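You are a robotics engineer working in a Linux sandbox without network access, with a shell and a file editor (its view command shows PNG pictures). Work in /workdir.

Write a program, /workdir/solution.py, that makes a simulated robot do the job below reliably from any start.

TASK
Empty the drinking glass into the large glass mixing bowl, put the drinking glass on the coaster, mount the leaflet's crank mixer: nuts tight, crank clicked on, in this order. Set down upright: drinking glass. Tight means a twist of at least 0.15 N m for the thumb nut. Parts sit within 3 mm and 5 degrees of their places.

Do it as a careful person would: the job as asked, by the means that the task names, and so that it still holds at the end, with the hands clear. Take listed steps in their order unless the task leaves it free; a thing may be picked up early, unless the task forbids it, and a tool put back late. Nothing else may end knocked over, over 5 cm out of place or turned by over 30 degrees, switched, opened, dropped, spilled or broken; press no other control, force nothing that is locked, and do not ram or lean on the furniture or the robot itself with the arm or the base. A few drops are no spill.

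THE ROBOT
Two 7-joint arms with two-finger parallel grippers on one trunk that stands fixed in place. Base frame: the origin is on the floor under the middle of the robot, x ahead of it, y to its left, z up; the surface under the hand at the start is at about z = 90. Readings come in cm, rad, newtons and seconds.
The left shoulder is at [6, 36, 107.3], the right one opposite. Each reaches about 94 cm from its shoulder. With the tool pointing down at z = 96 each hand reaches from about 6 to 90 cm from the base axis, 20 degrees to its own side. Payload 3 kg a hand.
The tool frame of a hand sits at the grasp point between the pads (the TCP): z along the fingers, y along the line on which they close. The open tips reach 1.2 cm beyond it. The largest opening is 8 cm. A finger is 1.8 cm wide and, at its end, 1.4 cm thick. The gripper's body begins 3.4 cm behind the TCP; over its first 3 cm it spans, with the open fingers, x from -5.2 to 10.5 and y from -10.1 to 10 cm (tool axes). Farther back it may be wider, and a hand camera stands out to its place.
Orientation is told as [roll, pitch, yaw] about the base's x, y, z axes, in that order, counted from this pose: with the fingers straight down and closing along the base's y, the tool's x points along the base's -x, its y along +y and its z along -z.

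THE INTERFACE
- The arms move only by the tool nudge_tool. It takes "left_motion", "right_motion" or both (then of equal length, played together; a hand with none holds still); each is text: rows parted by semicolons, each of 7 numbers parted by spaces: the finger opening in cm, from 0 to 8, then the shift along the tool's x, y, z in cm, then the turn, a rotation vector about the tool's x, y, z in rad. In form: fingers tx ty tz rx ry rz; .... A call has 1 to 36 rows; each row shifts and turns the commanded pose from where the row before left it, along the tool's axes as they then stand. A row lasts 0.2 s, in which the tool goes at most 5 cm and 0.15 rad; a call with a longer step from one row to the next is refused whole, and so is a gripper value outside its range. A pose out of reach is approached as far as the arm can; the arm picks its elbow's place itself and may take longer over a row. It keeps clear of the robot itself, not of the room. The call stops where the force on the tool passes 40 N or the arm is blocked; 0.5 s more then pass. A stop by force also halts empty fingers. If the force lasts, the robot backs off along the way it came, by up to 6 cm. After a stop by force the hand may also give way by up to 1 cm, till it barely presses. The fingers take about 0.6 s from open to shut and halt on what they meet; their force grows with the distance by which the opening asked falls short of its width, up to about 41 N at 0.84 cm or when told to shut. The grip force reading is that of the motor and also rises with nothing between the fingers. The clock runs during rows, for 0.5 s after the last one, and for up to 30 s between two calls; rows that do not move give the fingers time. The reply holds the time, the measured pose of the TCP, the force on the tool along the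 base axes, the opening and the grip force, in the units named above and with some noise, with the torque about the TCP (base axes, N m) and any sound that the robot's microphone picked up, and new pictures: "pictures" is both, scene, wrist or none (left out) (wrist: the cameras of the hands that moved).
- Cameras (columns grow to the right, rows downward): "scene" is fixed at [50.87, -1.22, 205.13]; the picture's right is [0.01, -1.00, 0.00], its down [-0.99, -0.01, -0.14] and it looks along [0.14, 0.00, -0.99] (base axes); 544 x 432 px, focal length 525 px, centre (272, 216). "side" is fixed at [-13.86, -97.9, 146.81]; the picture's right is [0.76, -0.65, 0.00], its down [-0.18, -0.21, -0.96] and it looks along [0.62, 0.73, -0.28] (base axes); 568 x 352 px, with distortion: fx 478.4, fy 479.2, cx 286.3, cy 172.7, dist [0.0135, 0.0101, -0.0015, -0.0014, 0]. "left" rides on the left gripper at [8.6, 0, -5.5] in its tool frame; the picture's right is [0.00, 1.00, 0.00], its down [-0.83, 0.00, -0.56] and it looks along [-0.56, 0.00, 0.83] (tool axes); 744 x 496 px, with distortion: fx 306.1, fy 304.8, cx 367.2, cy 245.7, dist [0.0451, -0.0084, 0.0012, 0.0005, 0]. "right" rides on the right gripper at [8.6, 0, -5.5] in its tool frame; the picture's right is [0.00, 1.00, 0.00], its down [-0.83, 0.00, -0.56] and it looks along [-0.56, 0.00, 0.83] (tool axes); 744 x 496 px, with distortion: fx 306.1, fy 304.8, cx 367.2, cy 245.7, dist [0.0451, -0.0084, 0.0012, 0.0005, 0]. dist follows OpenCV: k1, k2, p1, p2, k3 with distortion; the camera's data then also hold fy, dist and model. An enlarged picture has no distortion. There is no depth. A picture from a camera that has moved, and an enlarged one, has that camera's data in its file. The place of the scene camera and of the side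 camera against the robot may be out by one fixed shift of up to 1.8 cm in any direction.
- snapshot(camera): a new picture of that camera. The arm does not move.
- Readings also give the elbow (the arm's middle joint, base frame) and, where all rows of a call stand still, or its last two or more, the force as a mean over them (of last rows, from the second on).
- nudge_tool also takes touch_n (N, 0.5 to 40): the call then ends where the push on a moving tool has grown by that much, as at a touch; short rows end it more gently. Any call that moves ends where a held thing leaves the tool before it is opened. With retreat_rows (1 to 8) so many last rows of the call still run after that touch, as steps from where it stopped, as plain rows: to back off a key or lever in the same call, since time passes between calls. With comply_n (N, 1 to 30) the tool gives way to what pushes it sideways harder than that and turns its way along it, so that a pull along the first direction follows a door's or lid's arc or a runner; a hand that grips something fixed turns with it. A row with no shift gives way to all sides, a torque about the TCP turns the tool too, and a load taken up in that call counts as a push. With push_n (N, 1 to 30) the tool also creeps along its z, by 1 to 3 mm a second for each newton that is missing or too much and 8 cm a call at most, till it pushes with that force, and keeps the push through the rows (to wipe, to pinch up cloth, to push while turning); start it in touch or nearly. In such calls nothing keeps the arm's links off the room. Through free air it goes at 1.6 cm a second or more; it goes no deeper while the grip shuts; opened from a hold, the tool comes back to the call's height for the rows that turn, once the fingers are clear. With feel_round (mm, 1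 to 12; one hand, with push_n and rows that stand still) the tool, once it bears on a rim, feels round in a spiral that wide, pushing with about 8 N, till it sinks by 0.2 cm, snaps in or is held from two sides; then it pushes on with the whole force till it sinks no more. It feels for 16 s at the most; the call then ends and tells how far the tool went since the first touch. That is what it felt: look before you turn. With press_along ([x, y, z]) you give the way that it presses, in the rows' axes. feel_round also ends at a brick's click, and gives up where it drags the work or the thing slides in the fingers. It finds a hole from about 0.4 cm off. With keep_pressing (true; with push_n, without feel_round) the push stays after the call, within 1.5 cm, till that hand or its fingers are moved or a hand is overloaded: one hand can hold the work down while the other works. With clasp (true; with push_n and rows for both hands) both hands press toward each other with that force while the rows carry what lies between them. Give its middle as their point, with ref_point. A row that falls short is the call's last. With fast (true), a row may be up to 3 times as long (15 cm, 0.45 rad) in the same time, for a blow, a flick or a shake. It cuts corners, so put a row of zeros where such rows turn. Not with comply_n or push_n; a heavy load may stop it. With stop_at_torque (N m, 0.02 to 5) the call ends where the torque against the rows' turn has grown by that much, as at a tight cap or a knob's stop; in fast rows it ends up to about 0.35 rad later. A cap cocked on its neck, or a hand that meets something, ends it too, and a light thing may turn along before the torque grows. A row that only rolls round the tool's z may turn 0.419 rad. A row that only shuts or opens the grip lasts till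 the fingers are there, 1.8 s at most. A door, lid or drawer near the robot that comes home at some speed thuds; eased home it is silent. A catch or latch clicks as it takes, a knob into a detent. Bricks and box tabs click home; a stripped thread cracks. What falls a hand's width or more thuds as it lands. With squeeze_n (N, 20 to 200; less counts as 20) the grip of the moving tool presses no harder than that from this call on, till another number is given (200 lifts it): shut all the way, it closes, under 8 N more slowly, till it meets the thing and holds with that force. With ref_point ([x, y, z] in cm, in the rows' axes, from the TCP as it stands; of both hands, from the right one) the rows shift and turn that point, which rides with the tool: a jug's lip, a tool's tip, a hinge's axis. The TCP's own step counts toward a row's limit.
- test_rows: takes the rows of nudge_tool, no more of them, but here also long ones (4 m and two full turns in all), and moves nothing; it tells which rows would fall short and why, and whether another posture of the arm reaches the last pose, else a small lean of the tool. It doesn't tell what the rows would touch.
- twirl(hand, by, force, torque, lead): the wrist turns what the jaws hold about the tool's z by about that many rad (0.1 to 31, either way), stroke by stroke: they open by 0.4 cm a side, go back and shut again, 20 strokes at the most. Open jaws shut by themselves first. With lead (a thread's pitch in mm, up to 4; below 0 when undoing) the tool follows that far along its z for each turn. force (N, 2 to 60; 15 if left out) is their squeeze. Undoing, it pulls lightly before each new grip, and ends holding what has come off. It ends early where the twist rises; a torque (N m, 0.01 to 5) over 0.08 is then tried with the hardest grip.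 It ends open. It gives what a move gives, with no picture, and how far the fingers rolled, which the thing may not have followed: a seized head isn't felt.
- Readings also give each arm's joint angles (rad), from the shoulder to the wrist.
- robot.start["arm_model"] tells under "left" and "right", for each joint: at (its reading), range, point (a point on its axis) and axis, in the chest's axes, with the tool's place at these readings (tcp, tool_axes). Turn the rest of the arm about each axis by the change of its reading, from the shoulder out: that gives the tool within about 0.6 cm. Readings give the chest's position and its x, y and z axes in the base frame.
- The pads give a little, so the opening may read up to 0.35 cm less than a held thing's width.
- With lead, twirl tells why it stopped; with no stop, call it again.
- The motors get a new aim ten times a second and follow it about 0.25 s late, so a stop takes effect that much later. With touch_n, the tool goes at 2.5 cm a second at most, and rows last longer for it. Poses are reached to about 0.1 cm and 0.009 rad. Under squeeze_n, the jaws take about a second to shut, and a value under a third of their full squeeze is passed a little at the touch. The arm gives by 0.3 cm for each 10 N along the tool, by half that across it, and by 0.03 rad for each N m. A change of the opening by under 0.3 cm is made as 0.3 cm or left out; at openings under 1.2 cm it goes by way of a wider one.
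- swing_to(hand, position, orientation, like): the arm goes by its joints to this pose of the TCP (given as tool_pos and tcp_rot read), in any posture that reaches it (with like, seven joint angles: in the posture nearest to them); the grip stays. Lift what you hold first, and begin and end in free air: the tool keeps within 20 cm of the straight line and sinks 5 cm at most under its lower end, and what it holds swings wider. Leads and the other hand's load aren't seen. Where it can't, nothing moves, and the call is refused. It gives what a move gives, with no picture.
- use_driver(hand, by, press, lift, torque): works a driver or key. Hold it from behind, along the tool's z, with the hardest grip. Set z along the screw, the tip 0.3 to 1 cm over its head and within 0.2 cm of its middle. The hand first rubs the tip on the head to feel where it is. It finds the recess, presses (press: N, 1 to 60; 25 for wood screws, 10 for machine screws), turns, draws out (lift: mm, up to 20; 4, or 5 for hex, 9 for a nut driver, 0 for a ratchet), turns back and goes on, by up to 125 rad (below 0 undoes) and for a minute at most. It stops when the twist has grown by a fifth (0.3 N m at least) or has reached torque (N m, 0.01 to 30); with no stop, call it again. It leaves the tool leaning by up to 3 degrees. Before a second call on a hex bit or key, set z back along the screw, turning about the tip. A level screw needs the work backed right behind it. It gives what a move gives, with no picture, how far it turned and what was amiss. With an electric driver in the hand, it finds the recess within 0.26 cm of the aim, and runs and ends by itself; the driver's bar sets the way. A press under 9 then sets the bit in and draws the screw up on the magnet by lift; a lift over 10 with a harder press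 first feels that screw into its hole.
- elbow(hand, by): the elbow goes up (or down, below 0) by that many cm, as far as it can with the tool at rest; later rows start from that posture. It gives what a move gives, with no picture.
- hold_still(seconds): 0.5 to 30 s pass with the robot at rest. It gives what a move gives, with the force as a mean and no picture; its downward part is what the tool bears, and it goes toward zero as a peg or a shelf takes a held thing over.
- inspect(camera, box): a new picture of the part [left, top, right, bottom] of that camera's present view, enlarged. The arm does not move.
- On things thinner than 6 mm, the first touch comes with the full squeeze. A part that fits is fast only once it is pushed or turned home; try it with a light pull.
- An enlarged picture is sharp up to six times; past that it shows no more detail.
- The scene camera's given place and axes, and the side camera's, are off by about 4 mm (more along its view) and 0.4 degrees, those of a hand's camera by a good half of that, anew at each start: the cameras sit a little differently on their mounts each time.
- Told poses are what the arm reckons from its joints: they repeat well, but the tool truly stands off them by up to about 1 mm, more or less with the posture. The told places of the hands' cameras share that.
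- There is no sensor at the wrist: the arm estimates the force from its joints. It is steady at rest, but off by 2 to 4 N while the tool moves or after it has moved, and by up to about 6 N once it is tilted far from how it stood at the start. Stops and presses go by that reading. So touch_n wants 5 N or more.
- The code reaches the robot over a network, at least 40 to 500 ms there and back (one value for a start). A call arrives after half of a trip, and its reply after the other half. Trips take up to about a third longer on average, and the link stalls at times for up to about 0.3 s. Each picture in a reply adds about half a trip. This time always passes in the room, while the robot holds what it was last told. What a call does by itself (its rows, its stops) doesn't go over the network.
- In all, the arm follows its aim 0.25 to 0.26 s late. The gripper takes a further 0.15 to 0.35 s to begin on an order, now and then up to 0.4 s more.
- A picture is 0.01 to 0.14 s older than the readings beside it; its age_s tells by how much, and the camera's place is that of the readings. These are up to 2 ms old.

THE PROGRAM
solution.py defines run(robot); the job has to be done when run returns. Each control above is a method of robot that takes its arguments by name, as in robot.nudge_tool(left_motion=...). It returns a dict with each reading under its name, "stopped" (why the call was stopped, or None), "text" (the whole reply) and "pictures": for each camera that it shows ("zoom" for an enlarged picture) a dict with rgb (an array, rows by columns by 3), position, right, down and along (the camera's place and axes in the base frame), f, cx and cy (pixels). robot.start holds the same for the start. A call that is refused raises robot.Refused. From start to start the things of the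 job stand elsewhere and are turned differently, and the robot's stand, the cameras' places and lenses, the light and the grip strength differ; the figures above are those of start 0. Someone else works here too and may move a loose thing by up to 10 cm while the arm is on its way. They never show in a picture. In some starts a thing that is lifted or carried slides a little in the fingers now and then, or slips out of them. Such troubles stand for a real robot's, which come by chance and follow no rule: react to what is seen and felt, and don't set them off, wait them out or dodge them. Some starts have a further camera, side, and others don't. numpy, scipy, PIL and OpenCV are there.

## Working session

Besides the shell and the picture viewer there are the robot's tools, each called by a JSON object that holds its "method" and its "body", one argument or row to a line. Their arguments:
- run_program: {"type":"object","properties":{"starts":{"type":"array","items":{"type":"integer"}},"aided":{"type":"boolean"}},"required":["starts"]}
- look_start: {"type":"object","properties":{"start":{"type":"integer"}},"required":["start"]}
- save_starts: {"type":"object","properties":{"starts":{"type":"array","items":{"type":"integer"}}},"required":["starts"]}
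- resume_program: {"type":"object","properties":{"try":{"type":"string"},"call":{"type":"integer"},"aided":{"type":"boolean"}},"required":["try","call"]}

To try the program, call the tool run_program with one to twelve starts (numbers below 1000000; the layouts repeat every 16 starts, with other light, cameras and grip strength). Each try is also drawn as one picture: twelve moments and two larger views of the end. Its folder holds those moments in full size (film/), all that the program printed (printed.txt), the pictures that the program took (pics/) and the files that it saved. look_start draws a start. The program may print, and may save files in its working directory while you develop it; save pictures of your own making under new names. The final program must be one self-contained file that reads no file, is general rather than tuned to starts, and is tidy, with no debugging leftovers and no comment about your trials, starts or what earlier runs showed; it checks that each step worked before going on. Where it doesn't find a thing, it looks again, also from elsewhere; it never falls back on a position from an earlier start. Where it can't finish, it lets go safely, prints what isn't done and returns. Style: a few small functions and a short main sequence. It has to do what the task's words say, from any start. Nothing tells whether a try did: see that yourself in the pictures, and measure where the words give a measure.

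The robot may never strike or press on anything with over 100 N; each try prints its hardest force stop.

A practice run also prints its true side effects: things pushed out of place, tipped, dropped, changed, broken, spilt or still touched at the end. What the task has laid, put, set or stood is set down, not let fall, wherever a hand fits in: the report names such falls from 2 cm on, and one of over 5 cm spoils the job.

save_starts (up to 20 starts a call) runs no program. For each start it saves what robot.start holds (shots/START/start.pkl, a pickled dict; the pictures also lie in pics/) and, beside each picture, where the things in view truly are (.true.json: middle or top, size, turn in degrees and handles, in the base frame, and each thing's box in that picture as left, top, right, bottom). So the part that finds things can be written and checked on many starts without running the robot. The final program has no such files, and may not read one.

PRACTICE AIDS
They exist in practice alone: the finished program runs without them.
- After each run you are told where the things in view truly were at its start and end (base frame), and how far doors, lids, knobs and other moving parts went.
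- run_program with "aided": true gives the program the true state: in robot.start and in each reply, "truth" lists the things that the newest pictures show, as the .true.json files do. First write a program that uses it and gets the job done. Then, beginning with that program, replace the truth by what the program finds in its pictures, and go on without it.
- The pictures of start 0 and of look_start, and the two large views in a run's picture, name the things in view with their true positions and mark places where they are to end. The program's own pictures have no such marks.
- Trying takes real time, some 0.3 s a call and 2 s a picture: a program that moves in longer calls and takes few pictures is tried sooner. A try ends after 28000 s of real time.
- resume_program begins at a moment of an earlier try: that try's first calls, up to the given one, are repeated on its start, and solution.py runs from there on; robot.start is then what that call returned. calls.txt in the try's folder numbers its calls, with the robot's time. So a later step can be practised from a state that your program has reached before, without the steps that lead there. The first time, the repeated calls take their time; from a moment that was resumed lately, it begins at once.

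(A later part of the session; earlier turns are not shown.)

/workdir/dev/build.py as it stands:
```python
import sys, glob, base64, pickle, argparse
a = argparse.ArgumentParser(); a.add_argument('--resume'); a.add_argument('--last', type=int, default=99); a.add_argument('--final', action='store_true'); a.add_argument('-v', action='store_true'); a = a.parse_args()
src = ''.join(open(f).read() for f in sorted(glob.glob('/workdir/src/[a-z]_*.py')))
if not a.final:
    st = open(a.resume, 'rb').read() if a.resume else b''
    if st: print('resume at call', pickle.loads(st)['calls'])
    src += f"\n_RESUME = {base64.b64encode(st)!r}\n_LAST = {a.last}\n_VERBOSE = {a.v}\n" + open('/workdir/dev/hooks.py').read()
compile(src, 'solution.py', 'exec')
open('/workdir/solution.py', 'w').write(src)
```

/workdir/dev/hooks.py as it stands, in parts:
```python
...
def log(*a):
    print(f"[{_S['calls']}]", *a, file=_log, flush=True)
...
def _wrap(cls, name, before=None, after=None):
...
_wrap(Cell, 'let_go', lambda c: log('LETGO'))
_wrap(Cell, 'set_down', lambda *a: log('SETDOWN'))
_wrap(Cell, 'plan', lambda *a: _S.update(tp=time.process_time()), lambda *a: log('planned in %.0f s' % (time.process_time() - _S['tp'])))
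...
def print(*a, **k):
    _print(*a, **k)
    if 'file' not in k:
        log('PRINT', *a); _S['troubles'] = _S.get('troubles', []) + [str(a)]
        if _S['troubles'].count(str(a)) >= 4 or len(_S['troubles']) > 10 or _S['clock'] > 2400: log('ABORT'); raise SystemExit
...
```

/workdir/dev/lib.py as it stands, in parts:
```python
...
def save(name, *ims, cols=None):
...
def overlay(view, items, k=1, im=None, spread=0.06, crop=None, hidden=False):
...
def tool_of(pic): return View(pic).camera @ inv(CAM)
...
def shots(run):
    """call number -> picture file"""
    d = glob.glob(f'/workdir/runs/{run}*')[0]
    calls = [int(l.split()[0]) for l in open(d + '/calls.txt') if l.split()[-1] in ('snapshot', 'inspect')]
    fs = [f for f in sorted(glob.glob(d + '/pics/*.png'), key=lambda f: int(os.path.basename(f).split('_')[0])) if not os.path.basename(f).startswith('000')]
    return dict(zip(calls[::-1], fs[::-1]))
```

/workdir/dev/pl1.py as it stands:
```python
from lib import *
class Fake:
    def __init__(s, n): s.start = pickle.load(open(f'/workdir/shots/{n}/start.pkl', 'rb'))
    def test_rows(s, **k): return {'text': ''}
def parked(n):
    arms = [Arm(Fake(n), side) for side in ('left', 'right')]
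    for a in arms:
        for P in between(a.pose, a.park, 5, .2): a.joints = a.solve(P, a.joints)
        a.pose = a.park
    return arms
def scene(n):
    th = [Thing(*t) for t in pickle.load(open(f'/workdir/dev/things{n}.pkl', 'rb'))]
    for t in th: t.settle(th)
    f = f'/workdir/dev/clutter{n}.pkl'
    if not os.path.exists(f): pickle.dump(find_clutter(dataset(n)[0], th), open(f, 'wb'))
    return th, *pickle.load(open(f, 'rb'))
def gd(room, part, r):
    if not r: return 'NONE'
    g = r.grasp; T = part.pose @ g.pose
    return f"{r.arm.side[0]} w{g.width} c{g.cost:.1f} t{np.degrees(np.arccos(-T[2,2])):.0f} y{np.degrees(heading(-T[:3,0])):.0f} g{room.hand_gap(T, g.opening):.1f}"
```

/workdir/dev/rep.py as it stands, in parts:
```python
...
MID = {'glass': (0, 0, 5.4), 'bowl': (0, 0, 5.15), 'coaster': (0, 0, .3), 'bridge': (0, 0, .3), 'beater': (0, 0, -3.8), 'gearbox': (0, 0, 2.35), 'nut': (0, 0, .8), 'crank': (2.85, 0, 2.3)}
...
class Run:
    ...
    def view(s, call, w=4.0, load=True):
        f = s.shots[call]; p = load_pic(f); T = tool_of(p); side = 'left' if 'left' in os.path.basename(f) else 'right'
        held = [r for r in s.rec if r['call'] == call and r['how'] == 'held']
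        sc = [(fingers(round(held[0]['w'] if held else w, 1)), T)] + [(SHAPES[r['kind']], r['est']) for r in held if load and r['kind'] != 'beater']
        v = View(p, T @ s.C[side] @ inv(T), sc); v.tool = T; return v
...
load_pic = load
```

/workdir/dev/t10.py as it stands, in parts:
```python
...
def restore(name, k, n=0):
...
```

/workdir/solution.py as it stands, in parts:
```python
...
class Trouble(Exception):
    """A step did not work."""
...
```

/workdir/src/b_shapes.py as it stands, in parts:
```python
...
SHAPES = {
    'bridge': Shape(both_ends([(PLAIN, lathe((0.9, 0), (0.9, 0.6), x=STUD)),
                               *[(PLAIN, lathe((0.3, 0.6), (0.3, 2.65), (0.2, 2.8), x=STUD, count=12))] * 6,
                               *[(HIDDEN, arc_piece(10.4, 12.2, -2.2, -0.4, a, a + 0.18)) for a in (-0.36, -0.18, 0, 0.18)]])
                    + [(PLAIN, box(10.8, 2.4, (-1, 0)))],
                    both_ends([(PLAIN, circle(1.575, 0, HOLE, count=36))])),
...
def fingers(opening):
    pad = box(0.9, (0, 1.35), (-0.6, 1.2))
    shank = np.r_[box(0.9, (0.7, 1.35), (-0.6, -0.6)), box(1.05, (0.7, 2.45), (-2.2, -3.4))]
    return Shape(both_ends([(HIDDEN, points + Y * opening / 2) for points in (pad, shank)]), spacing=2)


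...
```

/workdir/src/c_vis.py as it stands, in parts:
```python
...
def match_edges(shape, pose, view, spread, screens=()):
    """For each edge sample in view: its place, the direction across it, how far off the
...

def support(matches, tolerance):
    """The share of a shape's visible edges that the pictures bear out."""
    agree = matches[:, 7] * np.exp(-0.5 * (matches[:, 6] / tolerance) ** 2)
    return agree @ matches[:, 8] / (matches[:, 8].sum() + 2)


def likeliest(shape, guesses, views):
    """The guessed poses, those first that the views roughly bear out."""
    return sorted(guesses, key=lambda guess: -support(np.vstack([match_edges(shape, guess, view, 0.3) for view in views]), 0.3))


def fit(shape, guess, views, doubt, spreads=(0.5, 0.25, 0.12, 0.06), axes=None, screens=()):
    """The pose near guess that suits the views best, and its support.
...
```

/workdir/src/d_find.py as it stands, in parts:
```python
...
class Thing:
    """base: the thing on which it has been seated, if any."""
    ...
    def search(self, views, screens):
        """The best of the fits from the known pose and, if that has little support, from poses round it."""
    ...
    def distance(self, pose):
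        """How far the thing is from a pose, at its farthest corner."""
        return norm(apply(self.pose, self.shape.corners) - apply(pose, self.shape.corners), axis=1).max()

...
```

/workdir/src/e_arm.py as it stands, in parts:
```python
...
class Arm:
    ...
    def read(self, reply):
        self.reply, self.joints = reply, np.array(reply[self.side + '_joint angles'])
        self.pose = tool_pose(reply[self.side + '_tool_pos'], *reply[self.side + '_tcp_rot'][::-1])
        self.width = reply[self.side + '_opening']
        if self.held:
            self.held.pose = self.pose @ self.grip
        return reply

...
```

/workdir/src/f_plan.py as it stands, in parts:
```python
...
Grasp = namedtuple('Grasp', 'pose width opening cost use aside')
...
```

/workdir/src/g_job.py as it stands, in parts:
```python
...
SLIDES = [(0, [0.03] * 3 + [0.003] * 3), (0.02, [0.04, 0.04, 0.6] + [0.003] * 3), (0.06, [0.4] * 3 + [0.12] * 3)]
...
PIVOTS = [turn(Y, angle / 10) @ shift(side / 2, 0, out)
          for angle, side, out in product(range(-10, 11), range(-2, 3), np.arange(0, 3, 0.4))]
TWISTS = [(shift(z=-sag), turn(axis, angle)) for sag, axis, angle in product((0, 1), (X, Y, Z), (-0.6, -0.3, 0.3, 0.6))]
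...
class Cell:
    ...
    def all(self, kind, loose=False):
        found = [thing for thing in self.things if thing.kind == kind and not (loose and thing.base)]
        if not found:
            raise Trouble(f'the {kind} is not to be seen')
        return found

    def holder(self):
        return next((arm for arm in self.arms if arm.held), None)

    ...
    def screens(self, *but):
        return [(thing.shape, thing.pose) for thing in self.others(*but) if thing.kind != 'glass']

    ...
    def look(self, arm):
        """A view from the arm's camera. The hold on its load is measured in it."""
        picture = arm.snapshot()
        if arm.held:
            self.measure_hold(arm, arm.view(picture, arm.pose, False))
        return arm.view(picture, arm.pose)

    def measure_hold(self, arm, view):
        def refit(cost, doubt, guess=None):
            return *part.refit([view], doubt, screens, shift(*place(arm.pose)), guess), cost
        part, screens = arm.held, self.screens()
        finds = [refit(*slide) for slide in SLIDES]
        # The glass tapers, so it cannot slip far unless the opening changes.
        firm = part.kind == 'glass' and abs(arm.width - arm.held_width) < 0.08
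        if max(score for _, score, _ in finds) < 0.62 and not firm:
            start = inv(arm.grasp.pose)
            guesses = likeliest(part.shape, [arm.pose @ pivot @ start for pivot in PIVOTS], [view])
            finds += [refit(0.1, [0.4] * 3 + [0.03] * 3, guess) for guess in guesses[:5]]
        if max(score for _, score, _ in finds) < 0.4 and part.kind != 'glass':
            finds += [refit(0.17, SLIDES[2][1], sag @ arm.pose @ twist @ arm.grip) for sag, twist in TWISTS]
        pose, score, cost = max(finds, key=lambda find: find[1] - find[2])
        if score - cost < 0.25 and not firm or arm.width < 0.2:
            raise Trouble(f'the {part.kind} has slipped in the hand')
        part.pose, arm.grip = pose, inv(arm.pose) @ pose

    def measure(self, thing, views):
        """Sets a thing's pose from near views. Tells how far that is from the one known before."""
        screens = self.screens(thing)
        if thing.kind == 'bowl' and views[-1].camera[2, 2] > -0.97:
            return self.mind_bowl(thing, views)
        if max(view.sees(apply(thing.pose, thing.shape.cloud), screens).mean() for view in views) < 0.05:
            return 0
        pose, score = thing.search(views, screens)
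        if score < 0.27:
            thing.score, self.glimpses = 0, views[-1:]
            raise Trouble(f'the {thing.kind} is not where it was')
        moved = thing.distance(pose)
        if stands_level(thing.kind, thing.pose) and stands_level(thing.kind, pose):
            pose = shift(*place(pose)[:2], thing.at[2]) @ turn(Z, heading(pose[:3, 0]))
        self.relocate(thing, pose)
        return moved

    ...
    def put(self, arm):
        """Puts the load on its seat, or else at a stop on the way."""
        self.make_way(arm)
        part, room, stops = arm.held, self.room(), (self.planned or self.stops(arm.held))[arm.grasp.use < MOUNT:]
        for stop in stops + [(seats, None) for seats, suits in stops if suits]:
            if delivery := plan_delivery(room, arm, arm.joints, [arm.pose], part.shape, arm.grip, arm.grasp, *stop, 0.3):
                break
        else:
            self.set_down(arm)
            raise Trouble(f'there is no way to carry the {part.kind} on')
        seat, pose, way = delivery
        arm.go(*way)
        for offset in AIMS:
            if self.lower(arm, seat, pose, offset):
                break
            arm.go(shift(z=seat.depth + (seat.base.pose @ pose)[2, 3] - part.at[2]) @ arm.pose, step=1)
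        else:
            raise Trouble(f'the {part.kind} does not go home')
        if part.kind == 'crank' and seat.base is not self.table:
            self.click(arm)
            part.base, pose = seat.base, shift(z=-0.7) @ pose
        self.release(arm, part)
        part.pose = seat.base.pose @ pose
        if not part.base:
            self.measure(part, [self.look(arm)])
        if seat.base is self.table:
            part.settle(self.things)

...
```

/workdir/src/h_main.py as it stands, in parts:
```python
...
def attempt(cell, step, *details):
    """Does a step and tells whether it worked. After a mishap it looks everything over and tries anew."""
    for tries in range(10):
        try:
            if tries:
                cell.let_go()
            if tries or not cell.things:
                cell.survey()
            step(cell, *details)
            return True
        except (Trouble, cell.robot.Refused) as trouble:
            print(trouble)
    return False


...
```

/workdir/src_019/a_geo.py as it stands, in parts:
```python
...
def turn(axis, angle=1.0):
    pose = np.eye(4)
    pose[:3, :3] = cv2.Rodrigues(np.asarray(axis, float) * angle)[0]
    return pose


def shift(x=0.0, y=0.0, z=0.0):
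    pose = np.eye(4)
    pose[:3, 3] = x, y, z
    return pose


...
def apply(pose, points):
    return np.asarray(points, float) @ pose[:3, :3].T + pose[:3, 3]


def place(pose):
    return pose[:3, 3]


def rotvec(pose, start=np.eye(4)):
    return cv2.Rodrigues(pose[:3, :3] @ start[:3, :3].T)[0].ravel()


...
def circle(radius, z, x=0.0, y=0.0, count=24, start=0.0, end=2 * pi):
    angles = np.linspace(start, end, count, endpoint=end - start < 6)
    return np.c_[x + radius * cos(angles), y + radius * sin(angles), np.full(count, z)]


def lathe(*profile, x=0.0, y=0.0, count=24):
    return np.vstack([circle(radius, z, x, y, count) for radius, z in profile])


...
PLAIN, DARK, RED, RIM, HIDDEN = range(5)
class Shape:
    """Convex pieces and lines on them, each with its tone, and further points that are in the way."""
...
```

```bash
cd /workdir/dev && export OMP_NUM_THREADS=1 && cat > t15.py <<'E'
from rep import *
ims = []
for d in sorted(glob.glob('/workdir/runs/02[124]_start*')):
    if d.endswith(('024_start28', '024_start32')): continue
    try: R = Run(os.path.basename(d))
    except Exception: continue
    r = next((r for r in R.rec if r['kind'] == 'coaster'), None)
    if not r: continue
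    out = []
    v = R.view(r['call'], load=True)
    for rad, h in ((4.8, .6), (4.75, .6), (4.9, .6), (4.8, .5)):
        th = Thing('coaster', r['true'] @ shift(.1, -.1)); th.shape = Shape([(PLAIN, lathe((rad, 0), (rad, h), count=48))]); pose, sc = th.search([v], [])
        out += [(place(pose - r['true']) @ v.tool[:3, :3])[:2].round(2), round(sc, 2)]
    if len(ims) < 4: ims.append(cv2.resize(overlay(v, [(SHAPES['coaster'], r['true'])])[100:320, 240:500], None, fx=2.2, fy=2.2, interpolation=cv2.INTER_CUBIC))
    print(d[-11:], *out)
save('m', *ims, cols=2)
E
python t15.py; grep -h -o '"name": "coaster"[^}]*' ../start0/pics/*.json ../shots/*/pics/*scene*.true.json 2>/dev/null | head -5
```

```text
021_start18 [-0.04  0.15] 0.62 [0.03 0.16] 0.62 [-0.28  0.15] 0.69 [-0.06  0.16] 0.67
021_start23 [0.03 0.05] 0.73 [0.23 0.04] 0.63 [-0.08  0.05] 0.65 [0.04 0.05] 0.71
021_start25 [-0.09  0.13] 0.74 [0.1  0.12] 0.63 [-0.2   0.14] 0.66 [-0.09  0.11] 0.75
021_start26 [0.01 0.27] 0.75 [0.07 0.26] 0.76 [-0.09  0.29] 0.64 [0.03 0.28] 0.73
022_start16 [-0.06  0.08] 0.73 [0.11 0.07] 0.66 [-0.17  0.08] 0.65 [-0.04  0.09] 0.7
022_start17 [0.11 0.15] 0.63 [0.18 0.15] 0.62 [-0.11  0.15] 0.64 [0.1  0.15] 0.67
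022_start19 [ 0.08 -0.16] 0.68 [ 0.1  -0.21] 0.77 [-0.03 -0.11] 0.61 [ 0.07 -0.19] 0.72
022_start20 [ 0.18 -0.02] 0.62 [ 0.25 -0.02] 0.62 [-0.05 -0.  ] 0.65 [ 0.1  -0.03] 0.7
022_start21 [ 0.14 -0.06] 0.64 [ 0.21 -0.06] 0.64 [-0.08 -0.05] 0.65 [ 0.12 -0.06] 0.69
022_start22 [-0.18  0.01] 0.63 [-0.1   0.01] 0.63 [-0.4   0.02] 0.66 [-0.24  0.02] 0.7
022_start25 [-0.09  0.13] 0.74 [0.1  0.12] 0.62 [-0.2   0.14] 0.65 [-0.09  0.12] 0.75
022_start26 [0.05 0.28] 0.71 [0.09 0.24] 0.78 [-0.07  0.27] 0.65 [0.06 0.26] 0.7
024_start24 [-0.22 -0.12] 0.73 [-0.02 -0.1 ] 0.61 [-0.32 -0.09] 0.63 [-0.17 -0.1 ] 0.68
024_start27 [0.09 0.17] 0.66 [0.22 0.16] 0.62 [-0.08  0.17] 0.66 [0.13 0.16] 0.68
024_start29 [0.17 0.17] 0.66 [0.24 0.16] 0.64 [-0.05  0.16] 0.68 [0.15 0.17] 0.69
024_start30 [ 0.   -0.28] 0.63 [ 0.07 -0.28] 0.62 [-0.23 -0.29] 0.65 [-0.01 -0.28] 0.66
024_start31 [ 0.22 -0.08] 0.71 [ 0.28 -0.09] 0.71 [ 0.12 -0.06] 0.63 [ 0.23 -0.08] 0.69
024_start42 [-0.25  0.14] 0.57 [-0.17  0.14] 0.56 [-0.38  0.08] 0.5 [-0.25  0.14] 0.56
"name": "coaster", "top": [82.5, -35.5, 90.5], "size": [8.0, 8.0], "yaw": -105.0
"name": "coaster", "top": [69.9, -18.4, 90.5], "size": [8.0, 8.0], "yaw": -117.0
"name": "coaster", "top": [80.2, -28.1, 90.5], "size": [8.0, 8.0], "yaw": -109.0
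"name": "coaster", "top": [75.0, -31.7, 90.5], "size": [8.0, 8.0], "yaw": -94.0
"name": "coaster", "top": [69.0, -29.1, 90.5], "size": [8.0, 8.0], "yaw": -107.0
```

```bash
cd /workdir && python - <<'E'
def sub(f, a, b):
    s = open(f).read(); assert s.count(a) == 1, (f, a, s.count(a)); open(f, 'w').write(s.replace(a, b))
sub('src/g_job.py', '''        moved = thing.distance(pose)
        if stands_level''', '''        moved = thing.distance(pose)
        # The coaster is measured better from afar than past the glass.
        if thing.kind == 'coaster' and moved < 0.5:
            return 0
        if stands_level''')
E
cd dev && export OMP_NUM_THREADS=1 && cat > t13.py <<'E'
from t10 import *
for name, calls, w in (('024_start28', (44, 47, 55, 58), 8), ('024_start32', (44, 47, 55, 57), 7.95), ('023_start29', (44, 47), 7.99)):
    c = restore('024_start29' if '023' in name else name, 1); arm = c.holder(); part = arm.held
    if '023' in name: import shutil; shutil.copy('/workdir/runs/024_start29/state_01.pkl', '/workdir/runs/023_start29/state_01.pkl')
    R = Run(name)
    r0 = next(r for r in R.rec if r['call'] == 42); arm.grip = inv(R.view(42).tool) @ r0['est']; g0 = arm.grip; arm.held_width = 7.7; arm.grasp = arm.grasp._replace(pose=inv(g0))
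    for call in calls:
        p = load_pic(R.shots[call]); arm.pose = tool_of(p); arm.snapshot = lambda: p; t0 = time.time(); arm.width = w
        part.pose = arm.pose @ arm.grip; c.look(arm)
        r = [r for r in R.rec if r['call'] == call and r['how'] == 'held']
        ch = arm.grip @ inv(g0)
        print(call, 'err', r and apply(part.pose, MID['glass']) - apply(r[0]['true'], MID['glass']), 'turn', np.degrees(rotvec(ch)).round(1), 'TCP in glass', place(inv(arm.grip)).round(2), '%.2f' % part.refit([arm.view(p, arm.pose, False)], SLIDES[0][1], c.screens(), shift(*place(arm.pose)))[1], arm.glass_slipped, '%.1fs' % (time.time() - t0))
E
python t13.py; cat t11.py
```

```text
44 err [1.662 0.02  2.154] turn [ -0.  -22.8  -0. ] TCP in glass [-0.35 -0.01  8.31] 0.45 True 2.4s
47 err [-1.889  0.777  1.55 ] turn [ -0.  -22.8  -0. ] TCP in glass [-0.35 -0.01  8.31] 0.37 True 2.4s
55 err [-1.833  0.879  1.589] turn [ -0.  -22.8  -0. ] TCP in glass [-0.35 -0.01  8.31] 0.34 True 2.4s
58 err [-1.816  0.838  1.562] turn [ -0.  -22.8  -0. ] TCP in glass [-0.35 -0.    8.31] 0.34 True 2.1s
44 err [-0.034  0.015  0.008] turn [ 0. -0. -0.] TCP in glass [ 0.   -0.14  8.  ] 0.59 False 2.1s
47 err [-0.194 -0.218 -0.065] turn [0. 0. 0.] TCP in glass [ 0.   -0.15  8.  ] 0.38 False 2.1s
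55 err [] turn [  0.  -57.4   0. ] TCP in glass [-0.66 -0.8  10.5 ] 0.54 True 2.2s
57 err [] turn [  0.  -57.4   0. ] TCP in glass [-0.66 -0.8  10.5 ] 0.56 True 2.3s
44 err [ 1.565 -0.074  1.309] turn [  0. -17.   0.] TCP in glass [-0.58 -0.01  8.36] 0.39 True 2.2s
47 err [-1.584  0.552  0.866] turn [  0. -17.   0.] TCP in glass [-0.58 -0.01  8.36] 0.40 True 2.9s
from t10 import *
c = restore('022_start20', 4); R = Run('022_start20'); arm = c.arms[0]; part = c.all('beater', True)[0]
r0 = next(r for r in R.rec if r['call'] == 138); grip0 = inv(R.view(138).tool) @ r0['est']
arm.held, arm.grip, arm.width = part, grip0, 1.3
for call in (140, 144, 151, 158):
    p = load_pic(R.shots[call]); arm.pose = tool_of(p); arm.snapshot = lambda: p; t0 = time.time()
    part.pose = arm.pose @ arm.grip; c.look(arm)
    r = next(r for r in R.rec if r['call'] == call and r['how'] == 'held')
    print(call, 'err', apply(part.pose, MID['beater']) - apply(r['true'], MID['beater']), 'tilt %.1f' % np.degrees(np.arccos(part.pose[2, 2])), '%.2f' % part.refit([arm.view(p, arm.pose, False)], SLIDES[0][1], c.screens(), shift(*place(arm.pose)))[1], '%.1fs' % (time.time() - t0))
```

```bash
cd /workdir/dev && export OMP_NUM_THREADS=1 && cat > t14.py <<'E'
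from t10 import *
SH = Shape([(PLAIN, lathe((3, 0), (4.06, 10.6), count=48))], [(RIM, circle(4.0, 10.8, count=72))])
SH.tones[(SH.edges[:, 2] > 10.5) & (SH.tones == PLAIN)] = HIDDEN
ims = []
for name, calls, w in (('024_start28', (44, 47, 55), 8), ('024_start32', (44, 47, 55), 7.95), ('023_start29', (44, 47), 7.99), ('024_start42', (44, 47, 55), 7.7)):
    c = restore('024_start29' if '023' in name else name, 1); arm = c.holder(); part = arm.held; R = Run(name)
    r0 = next(r for r in R.rec if r['call'] == 42); g0 = inv(R.view(42).tool) @ r0['est']
    for call in calls:
        p = load_pic(R.shots[call]); arm.pose = tool_of(p); arm.width = w; v = arm.view(p, arm.pose, False)
        G = likeliest(SH, [arm.pose @ q @ g0 for q in PIVOTS], [v])
        F = sorted([fit(SH, g, [v], [.4] * 3 + [.03] * 3, axes=shift(*place(arm.pose))) for g in G[:6]], key=lambda f: -f[1])
        print(name, call, ' | '.join('%.2f %.0f %s' % (sc, np.degrees(rotvec(inv(arm.pose) @ pose @ inv(g0)))[1], place(inv(pose) @ arm.pose).round(1)) for pose, sc in F[:4]))
        ims.append(overlay(v, [(SH, F[0][0])])[160:, 170:570])
save('m', *ims, cols=4)
E
python t14.py
```

```text
024_start28 44 0.38 -11 [0.6 0.1 8.1] | 0.33 46 [1.2 0.  9.6] | 0.33 51 [ 1.2 -0.   8.4] | 0.32 51 [ 1.  -0.   9.5]
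024_start28 47 0.41 -0 [ 0.1  0.1 10.1] | 0.36 11 [-0.9  0.1  7.9] | 0.35 -23 [-0.8 -0.1  9.5] | 0.35 -23 [-0.9 -0.2  9.9]
024_start28 55 0.47 11 [-1.   0.2  7.8] | 0.37 6 [-0.4  0.1  7.9] | 0.37 -0 [-0.3 -0.   7.9] | 0.35 17 [-1.1  0.   7.8]
024_start32 44 0.57 -0 [ 0.1 -0.1  7.9] | 0.55 -1 [-0.  -0.4  8. ] | 0.54 -0 [ 0.  -0.2  8. ] | 0.52 1 [-0.1 -0.4  8.2]
024_start32 47 0.52 0 [-0.2 -0.2  8.1] | 0.52 0 [-0.2 -0.1  8. ] | 0.48 1 [-0.3 -0.4  8.3] | 0.40 5 [-0.5 -0.5  7.9]
024_start32 55 0.45 28 [-0.4 -0.5  7.8] | 0.42 23 [-0.1 -0.2  7.9] | 0.41 29 [-0.6 -0.9  8.3] | 0.40 22 [-0.1 -0.2  8.2]
023_start29 44 0.44 -4 [ 0.5 -0.1  8.6] | 0.43 -4 [ 0.6 -0.   8.4] | 0.41 -11 [ 0.1 -0.   8.2] | 0.41 -12 [ 0.1 -0.   8. ]
023_start29 47 0.41 -1 [0.3 0.  9. ] | 0.39 -5 [0.5 0.1 8.4] | 0.38 -0 [0.  0.  9.4] | 0.35 -6 [0.8 0.  8. ]
024_start42 44 0.53 0 [-0.5 -0.1  8.3] | 0.52 -0 [-0.1 -0.   8. ] | 0.52 -0 [-0.5 -0.1  8.2] | 0.52 0 [-0.3 -0.   8.1]
024_start42 47 0.54 0 [-0.3  0.   8.1] | 0.52 -0 [-0.  -0.1  7.9] | 0.47 1 [-0.4 -0.1  8.3] | 0.42 5 [-1.2 -0.1  8.9]
024_start42 55 0.61 -0 [-0.1 -0.1  8. ] | 0.61 -0 [-0.1 -0.1  8.1] | 0.61 -0 [-0.4 -0.2  8.2] | 0.55 1 [-0.5 -0.2  8.3]
```

```bash
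cd /workdir && python - <<'E'
g = 'src/g_job.py'
s = open(g).read(); a = s.index('        part, screens = arm.held, self.screens()\n        finds = [refit(*slide)'); b = s.index("        pose, score, cost = max(finds")
s = s[:a] + '''        part, screens, start = arm.held, self.screens(), inv(arm.grasp.pose)
        finds, firm = [refit(*slide) for slide in SLIDES], False
        if part.kind == 'glass':
            # It tapers, so the opening tells how far it has sunk in the fingers.
            sunk = 5 * (arm.width - arm.held_width)
            finds.append(refit(*SLIDES[1], arm.pose @ start @ shift(z=-sunk)))
            firm = sunk < 0.4
        if max(score for _, score, _ in finds) < 0.62 and not firm:
            guesses = likeliest(part.shape, [arm.pose @ pivot @ start for pivot in PIVOTS], [view])
            finds += [refit(0.12, [0.4] * 3 + [0.03] * 3, guess) for guess in guesses[:5]]
        if max(score for _, score, _ in finds) < 0.4 and part.kind != 'glass':
            finds += [refit(0.17, SLIDES[2][1], sag @ arm.pose @ twist @ arm.grip) for sag, twist in TWISTS]
''' + s[b:]
open(g, 'w').write(s)
E
cd dev && export OMP_NUM_THREADS=1 && sed -i "s/('024_start32', (44, 47, 55, 57), 7.95)/('024_start32', (55, 57), 7.9)/; s/arm.width = w$/arm.width = w; SC = []/" t13.py && python t13.py && sed -i 's/^arm.held, arm.grip, arm.width = part, grip0, 1.3/arm.held, arm.grip, arm.width = part, grip0, 1.3; arm.grasp = Grasp(inv(grip0), 1.4, 3, 0, 2, 0)/' t11.py && python t11.py
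```

```text
44 err [ 0.084 -0.003 -0.005] turn [ 0. -0.  0.] TCP in glass [ 0.13  0.01 10.1 ] 0.40 True 2.7s
47 err [ 0.052 -0.116 -0.057] turn [ 0. -0.  0.] TCP in glass [ 0.13  0.01 10.1 ] 0.36 True 2.3s
55 err [ 0.013 -0.154 -0.101] turn [0. 0. 0.] TCP in glass [ 0.11  0.02 10.16] 0.37 True 2.4s
58 err [ 0.049 -0.198 -0.103] turn [0. 0. 0.] TCP in glass [ 0.11  0.02 10.16] 0.38 True 2.9s
55 err [] turn [  0.  -57.4   0. ] TCP in glass [-0.66 -0.8  10.5 ] 0.55 True 2.5s
57 err [] turn [  0.  -57.4   0. ] TCP in glass [-0.66 -0.8  10.5 ] 0.57 True 2.5s
44 err [ 0.123 -0.054 -0.029] turn [-0. -0.  0.] TCP in glass [ 0.02 -0.03  9.4 ] 0.37 True 2.6s
47 err [-0.002 -0.072 -0.119] turn [-0. -0. -0.] TCP in glass [ 0.02 -0.02  9.39] 0.35 True 2.3s
140 err [ 1.789 -0.007  0.238] tilt 34.3 0.58 4.6s
144 err [1.767 0.003 0.239] tilt 34.5 0.58 0.4s
151 err [ 1.806 -0.015  0.228] tilt 34.5 0.58 0.4s
158 err [ 1.986 -0.01   0.294] tilt 37.2 0.64 0.4s
```

```bash
cd /workdir/dev && export OMP_NUM_THREADS=1 && cat > t16.py <<'E'
from t10 import *
c = restore('022_start20', 4); R = Run('022_start20'); arm = c.arms[0]; part = c.all('beater', True)[0]
r0 = next(r for r in R.rec if r['call'] == 138); grip0 = inv(R.view(138).tool) @ r0['est']
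arm.held, arm.grip, arm.width = part, grip0, 1.3; ims = []
for call in (140, 151):
    p = load_pic(R.shots[call]); arm.pose = tool_of(p); part.pose = arm.pose @ grip0; v = arm.view(p, arm.pose, False)
    r = next(r for r in R.rec if r['call'] == call and r['how'] == 'held')
    def show(tag, guess, doubt):
        pose, sc = part.refit([v], doubt, c.screens(), shift(*place(arm.pose)), guess); g = inv(arm.pose) @ pose
        print(call, tag, '%.2f' % sc, np.degrees(rotvec(g @ inv(grip0))).round(0), 'TCP', place(inv(g)).round(1), 'err', (apply(pose, MID['beater']) - apply(r['true'], MID['beater'])).round(1)); return pose, sc
    for cost, d in SLIDES: show('slide', None, d)
    F = [show('pivot', g, [.4] * 3 + [.03] * 3) for g in likeliest(part.shape, [arm.pose @ q @ grip0 for q in PIVOTS], [v])[:6]]
    T = [part.refit([v], SLIDES[2][1], c.screens(), shift(*place(arm.pose)), sag @ arm.pose @ tw @ grip0) for sag, tw in TWISTS]
    best = max(T, key=lambda f: f[1]); show('twist', best[0], SLIDES[0][1])
    ims += [overlay(v, [(part.shape, q)], 2)[350:850, 450:1050] for q in (max(F, key=lambda f: f[1])[0], best[0])]
save('m', *ims, cols=2)
E
python t16.py
```

```text
140 slide 0.42 [ 0. -0. -0.] TCP [-0.2 -0.   1.9] err [-1.  -0.  -0.2]
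140 slide 0.42 [ 0. -0. -0.] TCP [-0.2 -0.   1.9] err [-1.  -0.  -0.2]
140 slide 0.47 [ 2.  1. -0.] TCP [-0.2  0.   1.9] err [-1.1 -0.2 -0.2]
140 pivot 0.55 [  0. -34.   0.] TCP [0.4 0.  2.7] err [ 2.1 -0.1 -0.1]
140 pivot 0.46 [ -0. -34.  -0.] TCP [0.4 0.  3. ] err [ 2.3 -0.  -0.4]
140 pivot 0.58 [ -0. -34.  -0.] TCP [ 0.5 -0.   2.3] err [ 1.8 -0.   0.2]
140 pivot 0.53 [ -0. -35.  -0.] TCP [0.2 0.  1.8] err [ 1.8 -0.1  0.8]
140 pivot 0.52 [ -0. -12.  -0.] TCP [-0.7  0.   3.2] err [ 0.9 -0.  -1.2]
140 pivot 0.50 [  0. -12.   0.] TCP [-1.2 -0.1  3.8] err [ 1.4  0.  -1.8]
140 twist 0.62 [ -1. -37.  -0.] TCP [0.5 0.1 2.6] err [2.2 0.  0.1]
151 slide 0.38 [ 0. -0. -0.] TCP [-0.2 -0.   1.9] err [-1.  -0.  -0.2]
151 slide 0.38 [ 0. -0. -0.] TCP [-0.2 -0.   1.9] err [-1.  -0.  -0.2]
151 slide 0.40 [-0. -1.  0.] TCP [-0.2  0.   1.9] err [-1.  -0.  -0.2]
151 pivot 0.56 [  0. -34.   0.] TCP [0.4 0.  2.6] err [ 2.1 -0.1 -0.1]
151 pivot 0.59 [ -0. -34.  -0.] TCP [ 0.4 -0.   2.3] err [ 1.8 -0.   0.2]
151 pivot 0.49 [ -0. -34.  -0.] TCP [0.4 0.  3. ] err [ 2.3 -0.1 -0.4]
151 pivot 0.55 [  0. -35.   0.] TCP [0.5 0.  2. ] err [ 1.7 -0.1  0.4]
151 pivot 0.64 [  0. -12.   0.] TCP [-0.2 -0.   2. ] err [ 0.1 -0.1 -0.2]
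151 pivot 0.56 [ -0. -11.  -0.] TCP [-0.7 -0.   3.1] err [ 0.9 -0.  -1.2]
151 twist 0.61 [ -1. -37.  -0.] TCP [0.5 0.  2.6] err [ 2.2 -0.   0. ]
```

View /workdir/pics/m.png

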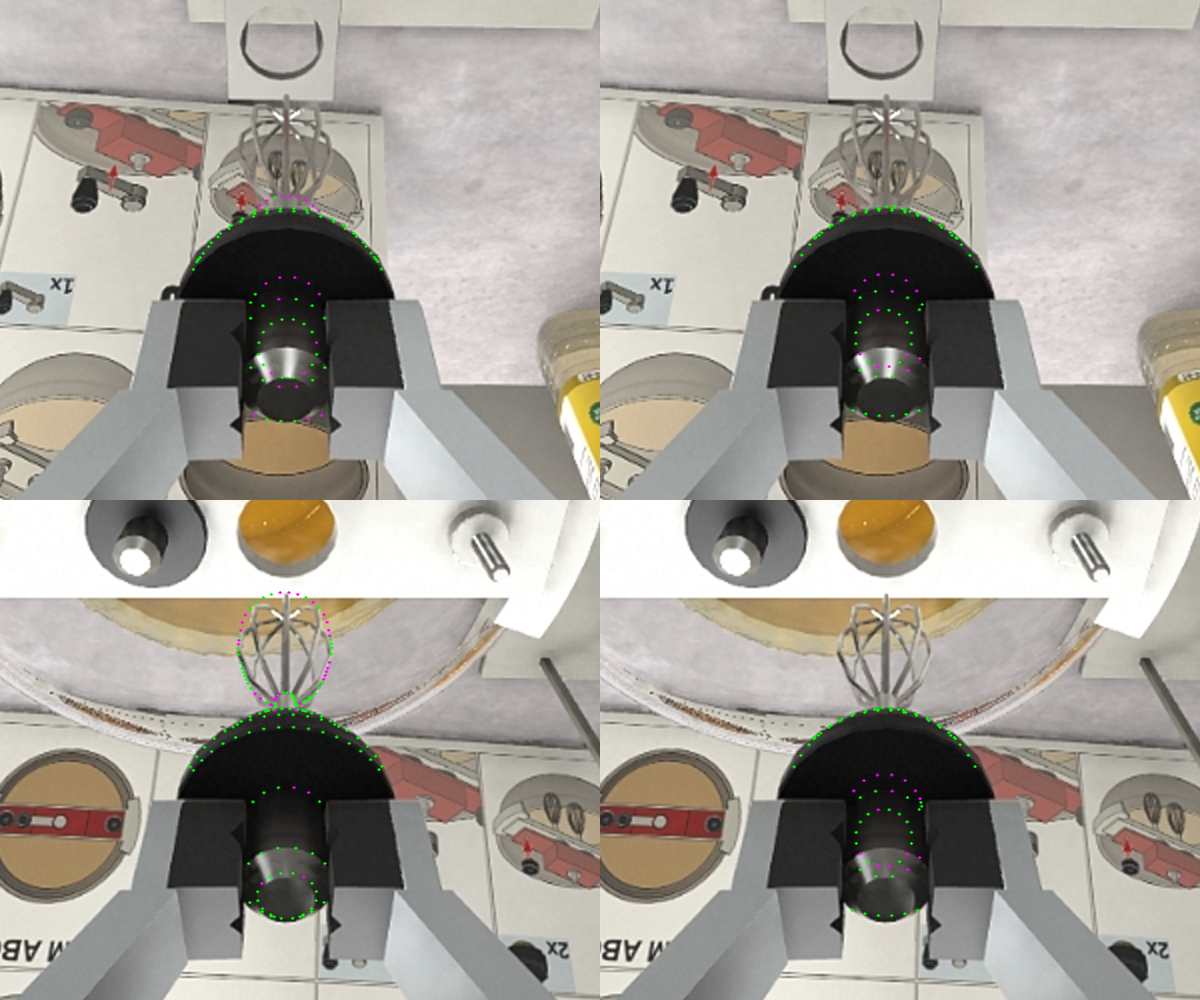

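```bash
cd /workdir && grep -n "^PIVOTS\|^TWISTS" -A1 solution.py | head; python - <<'E'
def sub(f, a, b):
    s = open(f).read(); assert s.count(a) == 1, (f, a, s.count(a)); open(f, 'w').write(s.replace(a, b))
c, g = 'src/c_vis.py', 'src/g_job.py'
sub(c, '''def support(matches, tolerance):
    """The share of a shape's visible edges that the pictures bear out."""
    agree = matches[:, 7] * np.exp(-0.5 * (matches[:, 6] / tolerance) ** 2)
    return agree @ matches[:, 8] / (matches[:, 8].sum() + 2)


def likeliest(shape, guesses, views):
    """The guessed poses, those first that the views roughly bear out."""
    return sorted(guesses, key=lambda guess: -support(np.vstack([match_edges(shape, guess, view, 0.3) for view in views]), 0.3))
''', '''def support(matches, tolerance, expected=0.0):
    """The share of a shape's visible edges that the pictures bear out. What they lack of an expected length counts as chance."""
    agree = matches[:, 7] * np.exp(-0.5 * (matches[:, 6] / tolerance) ** 2)
    lack = max(0, expected - matches[:, 8].sum())
    return (agree @ matches[:, 8] + 0.25 * lack) / (matches[:, 8].sum() + lack + 2)


def likeliest(shape, guesses, views, expected=0.0):
    """The guessed poses, those first that the views roughly bear out."""
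    return sorted(guesses, key=lambda guess: -support(np.vstack([match_edges(shape, guess, view, 0.3) for view in views]), 0.3, expected))
''')
s = open(g).read(); a = s.index('    def measure_hold('); b = s.index("    def measure(self")
s = s[:a] + '''    def measure_hold(self, arm, view):
        def refit(cost, doubt, guess=None):
            pose = part.refit([view], doubt, screens, shift(*place(arm.pose)), guess)[0]
            return pose, support(match_edges(part.shape, pose, view, 0.06, screens), 0.08, shown) - cost
        part, screens, start = arm.held, self.screens(), inv(arm.grasp.pose)
        shown = match_edges(part.shape, part.pose, view, 0.06, screens)[:, 8].sum()
        finds, firm = [refit(*slide) for slide in SLIDES], False
        if part.kind == 'glass':
            # It tapers, so the opening tells how far it has sunk in the fingers.
            sunk = 5 * (arm.width - arm.held_width)
            finds.append(refit(*SLIDES[1], arm.pose @ start @ shift(z=-sunk)))
            firm = sunk < 0.4
        if max(score for _, score in finds) < 0.6 and not firm:
            guesses = likeliest(part.shape, [arm.pose @ pivot @ start for pivot in PIVOTS], [view], shown)
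            finds += [refit(0.12, [0.4] * 3 + [0.03] * 3, guess) for guess in guesses[:8]]
        if max(score for _, score in finds) < 0.35 and part.kind != 'glass':
            finds += [refit(0.17, SLIDES[2][1], sag @ arm.pose @ twist @ arm.grip) for sag, twist in TWISTS]
        pose, score = max(finds, key=lambda find: find[1])
        if score < 0.25 and not firm or arm.width < 0.2:
            raise Trouble(f'the {part.kind} has slipped in the hand')
        part.pose, arm.grip = pose, inv(arm.pose) @ pose

''' + s[b:]
open(g, 'w').write(s)
E
cd dev && export OMP_NUM_THREADS=1 && python t13.py && python t11.py; grep -h "held " ../runs/024_start{24,27,29,30,31,42}/log.txt | awk '{print $3}' | sort | uniq -c
```

```text
44 err [ 0.084 -0.003 -0.005] turn [ 0. -0.  0.] TCP in glass [ 0.13  0.01 10.1 ] 0.40 True 2.8s
47 err [ 0.052 -0.116 -0.057] turn [ 0. -0.  0.] TCP in glass [ 0.13  0.01 10.1 ] 0.36 True 2.4s
55 err [ 0.018 -0.159 -0.041] turn [ 0. -0.  0.] TCP in glass [ 0.14  0.02 10.1 ] 0.35 True 3.0s
58 err [ 0.056 -0.205 -0.044] turn [ 0. -0.  0.] TCP in glass [ 0.14  0.02 10.1 ] 0.36 True 2.6s
55 err [] turn [  0.  -57.4   0. ] TCP in glass [-0.66 -0.8  10.5 ] 0.55 True 2.6s
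57 err [] turn [  0.  -57.4   0. ] TCP in glass [-0.66 -0.8  10.5 ] 0.57 True 2.6s
44 err [ 0.123 -0.054 -0.029] turn [-0. -0.  0.] TCP in glass [ 0.02 -0.03  9.4 ] 0.37 True 2.5s
47 err [-0.002 -0.072 -0.119] turn [-0. -0. -0.] TCP in glass [ 0.02 -0.02  9.39] 0.35 True 2.4s
140 err [ 0.007 -0.042 -0.105] tilt 11.2 0.59 5.2s
144 err [-0.012 -0.037 -0.111] tilt 11.3 0.63 0.6s
151 err [ 0.027 -0.054 -0.122] tilt 11.3 0.64 0.4s
158 err [ 0.009  0.017 -0.12 ] tilt 11.4 0.64 0.4s
     72 beater
     21 bridge
     54 crank
     30 gearbox
     25 glass
      2 in
      2 left
     59 nut
      2 the
```

```bash
cd /workdir/dev && export OMP_NUM_THREADS=1 && cat > t17.py <<'E'
from t10 import *
import collections
rng = np.random.default_rng(int(sys.argv[1])); tally = collections.Counter(); t0 = time.time()
for name in sys.argv[2:]:
    R = Run(name); c = restore(name, 1); c.things = []; log = open(R.dir + '/log.txt').read()
    for r in R.rec:
        m = re.search(r'\[%d\]\s+held .* tilt (\S+) ERR' % r['call'], log)
        if r['how'] != 'held' or float(m[1]) > 1.5 or r['kind'] == 'glass' or rng.random() < .5: continue
        p = load_pic(R.shots[r['call']]); arm = c.arms['right' in os.path.basename(R.shots[r['call']])]
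        for a in c.arms: a.held = None
        arm.pose = tool_of(p); arm.snapshot = lambda: p; arm.width = r['w']; true = inv(arm.pose) @ r['est']
        for mode in ('none', 'slip'):
            ang, out = (0, 0) if mode == 'none' else (rng.choice([-1, 1]) * rng.uniform(.05, .6), rng.uniform(0, .8))
            arm.grip = inv(turn(Y, ang) @ shift(z=out)) @ true; arm.grasp = Grasp(inv(arm.grip), 1, 1, 0, 2, 0)
            arm.held = part = Thing(r['kind'], arm.pose @ arm.grip)
            try: c.look(arm); d = part.distance(r['est']); res = 'ok' if d < .5 else 'near' if d < 1 else 'WRONG'
            except Trouble: res, d = 'trouble', 0
            tally[r['kind'], mode, res] += 1
            if res != 'ok': print(name[-2:], r['call'], r['kind'], mode, '%.2f %.2f' % (ang, out), res, '%.1f' % d, 'rot', np.degrees(rotvec(arm.grip @ inv(true))).round(0))
for k in sorted(tally): print(*k, tally[k], end='; ')
print('%.0f s' % (time.time() - t0))
E
(python t17.py 0 024_start24 024_start27 024_start29 > /tmp/a.txt 2>&1 &) ; python t17.py 1 024_start30 024_start31 024_start42; sleep 20; cat /tmp/a.txt
```

```text
30 203 nut slip 0.33 0.09 near 0.6 rot [ -0. -19.  -0.]
30 216 nut slip 0.38 0.21 near 0.9 rot [0. 2. 0.]
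31 235 beater slip -0.15 0.32 near 0.9 rot [ 0. -2. -0.]
31 290 nut slip 0.60 0.19 WRONG 1.5 rot [ -0. -57.  -0.]
31 435 nut slip 0.37 0.67 near 0.7 rot [ -0. -10.  -0.]
42 145 beater slip -0.48 0.63 WRONG 2.2 rot [ -0. -13.  -0.]
42 151 beater slip 0.38 0.73 WRONG 3.0 rot [  0. -15.   0.]
42 156 beater slip -0.09 0.39 WRONG 1.4 rot [0. 8. 1.]
42 272 beater slip 0.13 0.77 near 0.7 rot [ 0.  3. -0.]
42 342 nut slip 0.59 0.50 WRONG 1.4 rot [ -0. -34.  -0.]
42 351 nut slip 0.59 0.61 WRONG 1.5 rot [  0. -34.  -0.]
beater none ok 11; beater slip WRONG 3; beater slip near 2; beater slip ok 6; bridge none ok 2; bridge slip ok 2; crank none ok 7; crank slip ok 7; gearbox none ok 4; gearbox slip ok 4; nut none ok 17; nut slip WRONG 3; nut slip near 3; nut slip ok 11; 209 s
```

```bash
sleep 45; cat /tmp/a.txt
```

```text
24 124 beater slip -0.21 0.34 WRONG 2.5 rot [ 0. 12. -0.]
24 222 beater slip 0.41 0.49 WRONG 3.3 rot [  0. -17.   0.]
27 109 beater slip -0.34 0.63 near 0.6 rot [-0. -3. -0.]
27 119 beater slip -0.44 0.75 WRONG 1.7 rot [ 0.  2. -0.]
27 177 beater slip 0.58 0.01 WRONG 3.0 rot [  0. -16.   0.]
27 183 beater slip 0.59 0.77 WRONG 2.1 rot [ 0. 12.  0.]
27 621 crank slip 0.39 0.77 WRONG 1.8 rot [  0. -17.  -0.]
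29 87 bridge none 0.00 0.00 WRONG 1.1 rot [-0. -2.  1.]
29 87 bridge slip -0.52 0.12 WRONG 1.1 rot [-0. -2.  1.]
29 212 beater slip 0.53 0.05 WRONG 2.5 rot [  0. -13.   0.]
29 278 nut slip 0.46 0.69 WRONG 1.7 rot [  0. -67.   0.]
29 418 nut slip 0.05 0.62 near 0.5 rot [-0. -3. -0.]
beater none ok 10; beater slip WRONG 6; beater slip near 1; beater slip ok 3; bridge none WRONG 1; bridge none ok 5; bridge slip WRONG 1; bridge slip ok 5; crank none ok 9; crank slip WRONG 1; crank slip ok 8; gearbox none ok 10; gearbox slip ok 10; nut none ok 16; nut slip WRONG 1; nut slip near 1; nut slip ok 14; 268 s
```

```bash
cd /workdir && python - <<'E'
def sub(f, a, b):
    s = open(f).read(); assert s.count(a) == 1, (f, a, s.count(a)); open(f, 'w').write(s.replace(a, b))
g, h = 'src/g_job.py', 'src/h_main.py'
sub(g, '''        else:
            raise Trouble(f'the {part.kind} does not go home')
''', '''        else:
            (self.set_down if seat.base is self.table else self.put_aside)(arm)
            raise Trouble(f'the {part.kind} does not go home')
''')
sub(h, "        except (Trouble, cell.robot.Refused) as trouble:\n", "        except Exception as trouble:\n")
sub('dev/hooks.py', "        log('PRINT', *a);", "        if isinstance(a[0], Exception) and not isinstance(a[0], Trouble): log('CRASH', traceback.format_exc())\n        log('PRINT', *a);")
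sub('dev/hooks.py', "_wrap(Cell, 'set_down',", "_wrap(Cell, 'put_aside', lambda *a: log('ASIDE'))\n_wrap(Cell, 'release', lambda c, arm, part: arm.held and arm.glass_slipped and log('WEDGED'))\n_wrap(Cell, 'set_down',")
E
grep -n "^\[8[0-9]\]\|^\[9[0-9]\]" runs/024_start29/log.txt | cut -c1-200; python dev/build.py --last 3 && python -c "import ast;ast.parse(open('solution.py').read())"
```

```text
29:[81]   meas bridge [0.42, 0.3, 0.37, 0.48, 0.5, 0.5, 0.47] n1 moved 0.53 at [51.54 23.22 93.3 ] yaw 12.0 tilt 0.0 ERR [-0.36 -0.28  0.4 ] true yaw 11.0 tilt 2
30:[81]   closed 4.78 32.2
31:[83]   held bridge [0.37, 0.37, 0.41] 0.41 slid 0.00 w 4.78 at [ 51.46  23.23 105.74] yaw 12.0 tilt 0.0 ERR [-0.34 -0.27  0.34] true yaw 11.0 tilt 2
32:[85] lower bridge on bowl [ 50.21   0.48 101.27] lean 0 yaw 89
33:[87]   held bridge [0.38, 0.41, 0.44] 0.48 slid 0.08 w 4.78 at [ 50.34   0.06 104.62] yaw 90.3 tilt 0.1 ERR [ 0.14 -0.54  0.42] true yaw 90.0 tilt 2
34:[87]   meas bowl [0.23] n1 moved 0.00 at [50.36  0.1  95.15] yaw 0.1 tilt 0.0 ERR [ 0.06  0.   -0.05] true yaw -86.0 tilt 0
35:[91]     nudge_tool left {'touch_n': 6} [50.23, 0.37, 102.2] F [1.0, -0.6, 0.5] op 4.78 ["stopped in row 14 (left hand): TOUCH; the commanded pose now lies on the row's line, as far along as"]
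36:[92]   held bridge [0.24, 0.23, 0.53] 0.53 slid 0.91 w 4.78 at [ 50.19   0.3  102.2 ] yaw 89.5 tilt 3.9 ERR [-0.01 -0.3   0.1 ] true yaw 90.0 tilt 3
37:[92]   lowered False off [-0.15  0.18  0.55] dist 1.26 q [-1.18 -0.49  1.73  2.04  0.56  1.08  1.85]
38:[93] lower bridge on bowl [ 50.4    0.18 101.65] lean 3 yaw 90
39:[95]   held bridge [0.52, 0.52, 0.77] 0.77 slid 0.45 w 4.78 at [ 50.46   0.44 104.64] yaw 90.0 tilt 2.7 ERR [0.06 0.04 0.04] true yaw 90.0 tilt 3
40:[95]   meas bowl [0.27] n1 moved 0.00 at [50.36  0.1  95.15] yaw 0.1 tilt 0.0 ERR [ 0.06  0.   -0.05] true yaw -86.0 tilt 0
41:[97]   held bridge [0.75, 0.76, 0.76] 0.76 slid 0.03 w 4.78 at [ 50.4    0.09 104.62] yaw 90.0 tilt 0.2 ERR [-0.   -0.01  0.02] true yaw 90.0 tilt 0
42:[97]   meas bowl [0.29] n2 moved 0.00 at [50.36  0.1  95.15] yaw 0.1 tilt 0.0 ERR [ 0.06  0.   -0.05] true yaw -86.0 tilt 0
```

```bash
cd /workdir && python dev/build.py --last 2
```

```text
(no output)
```

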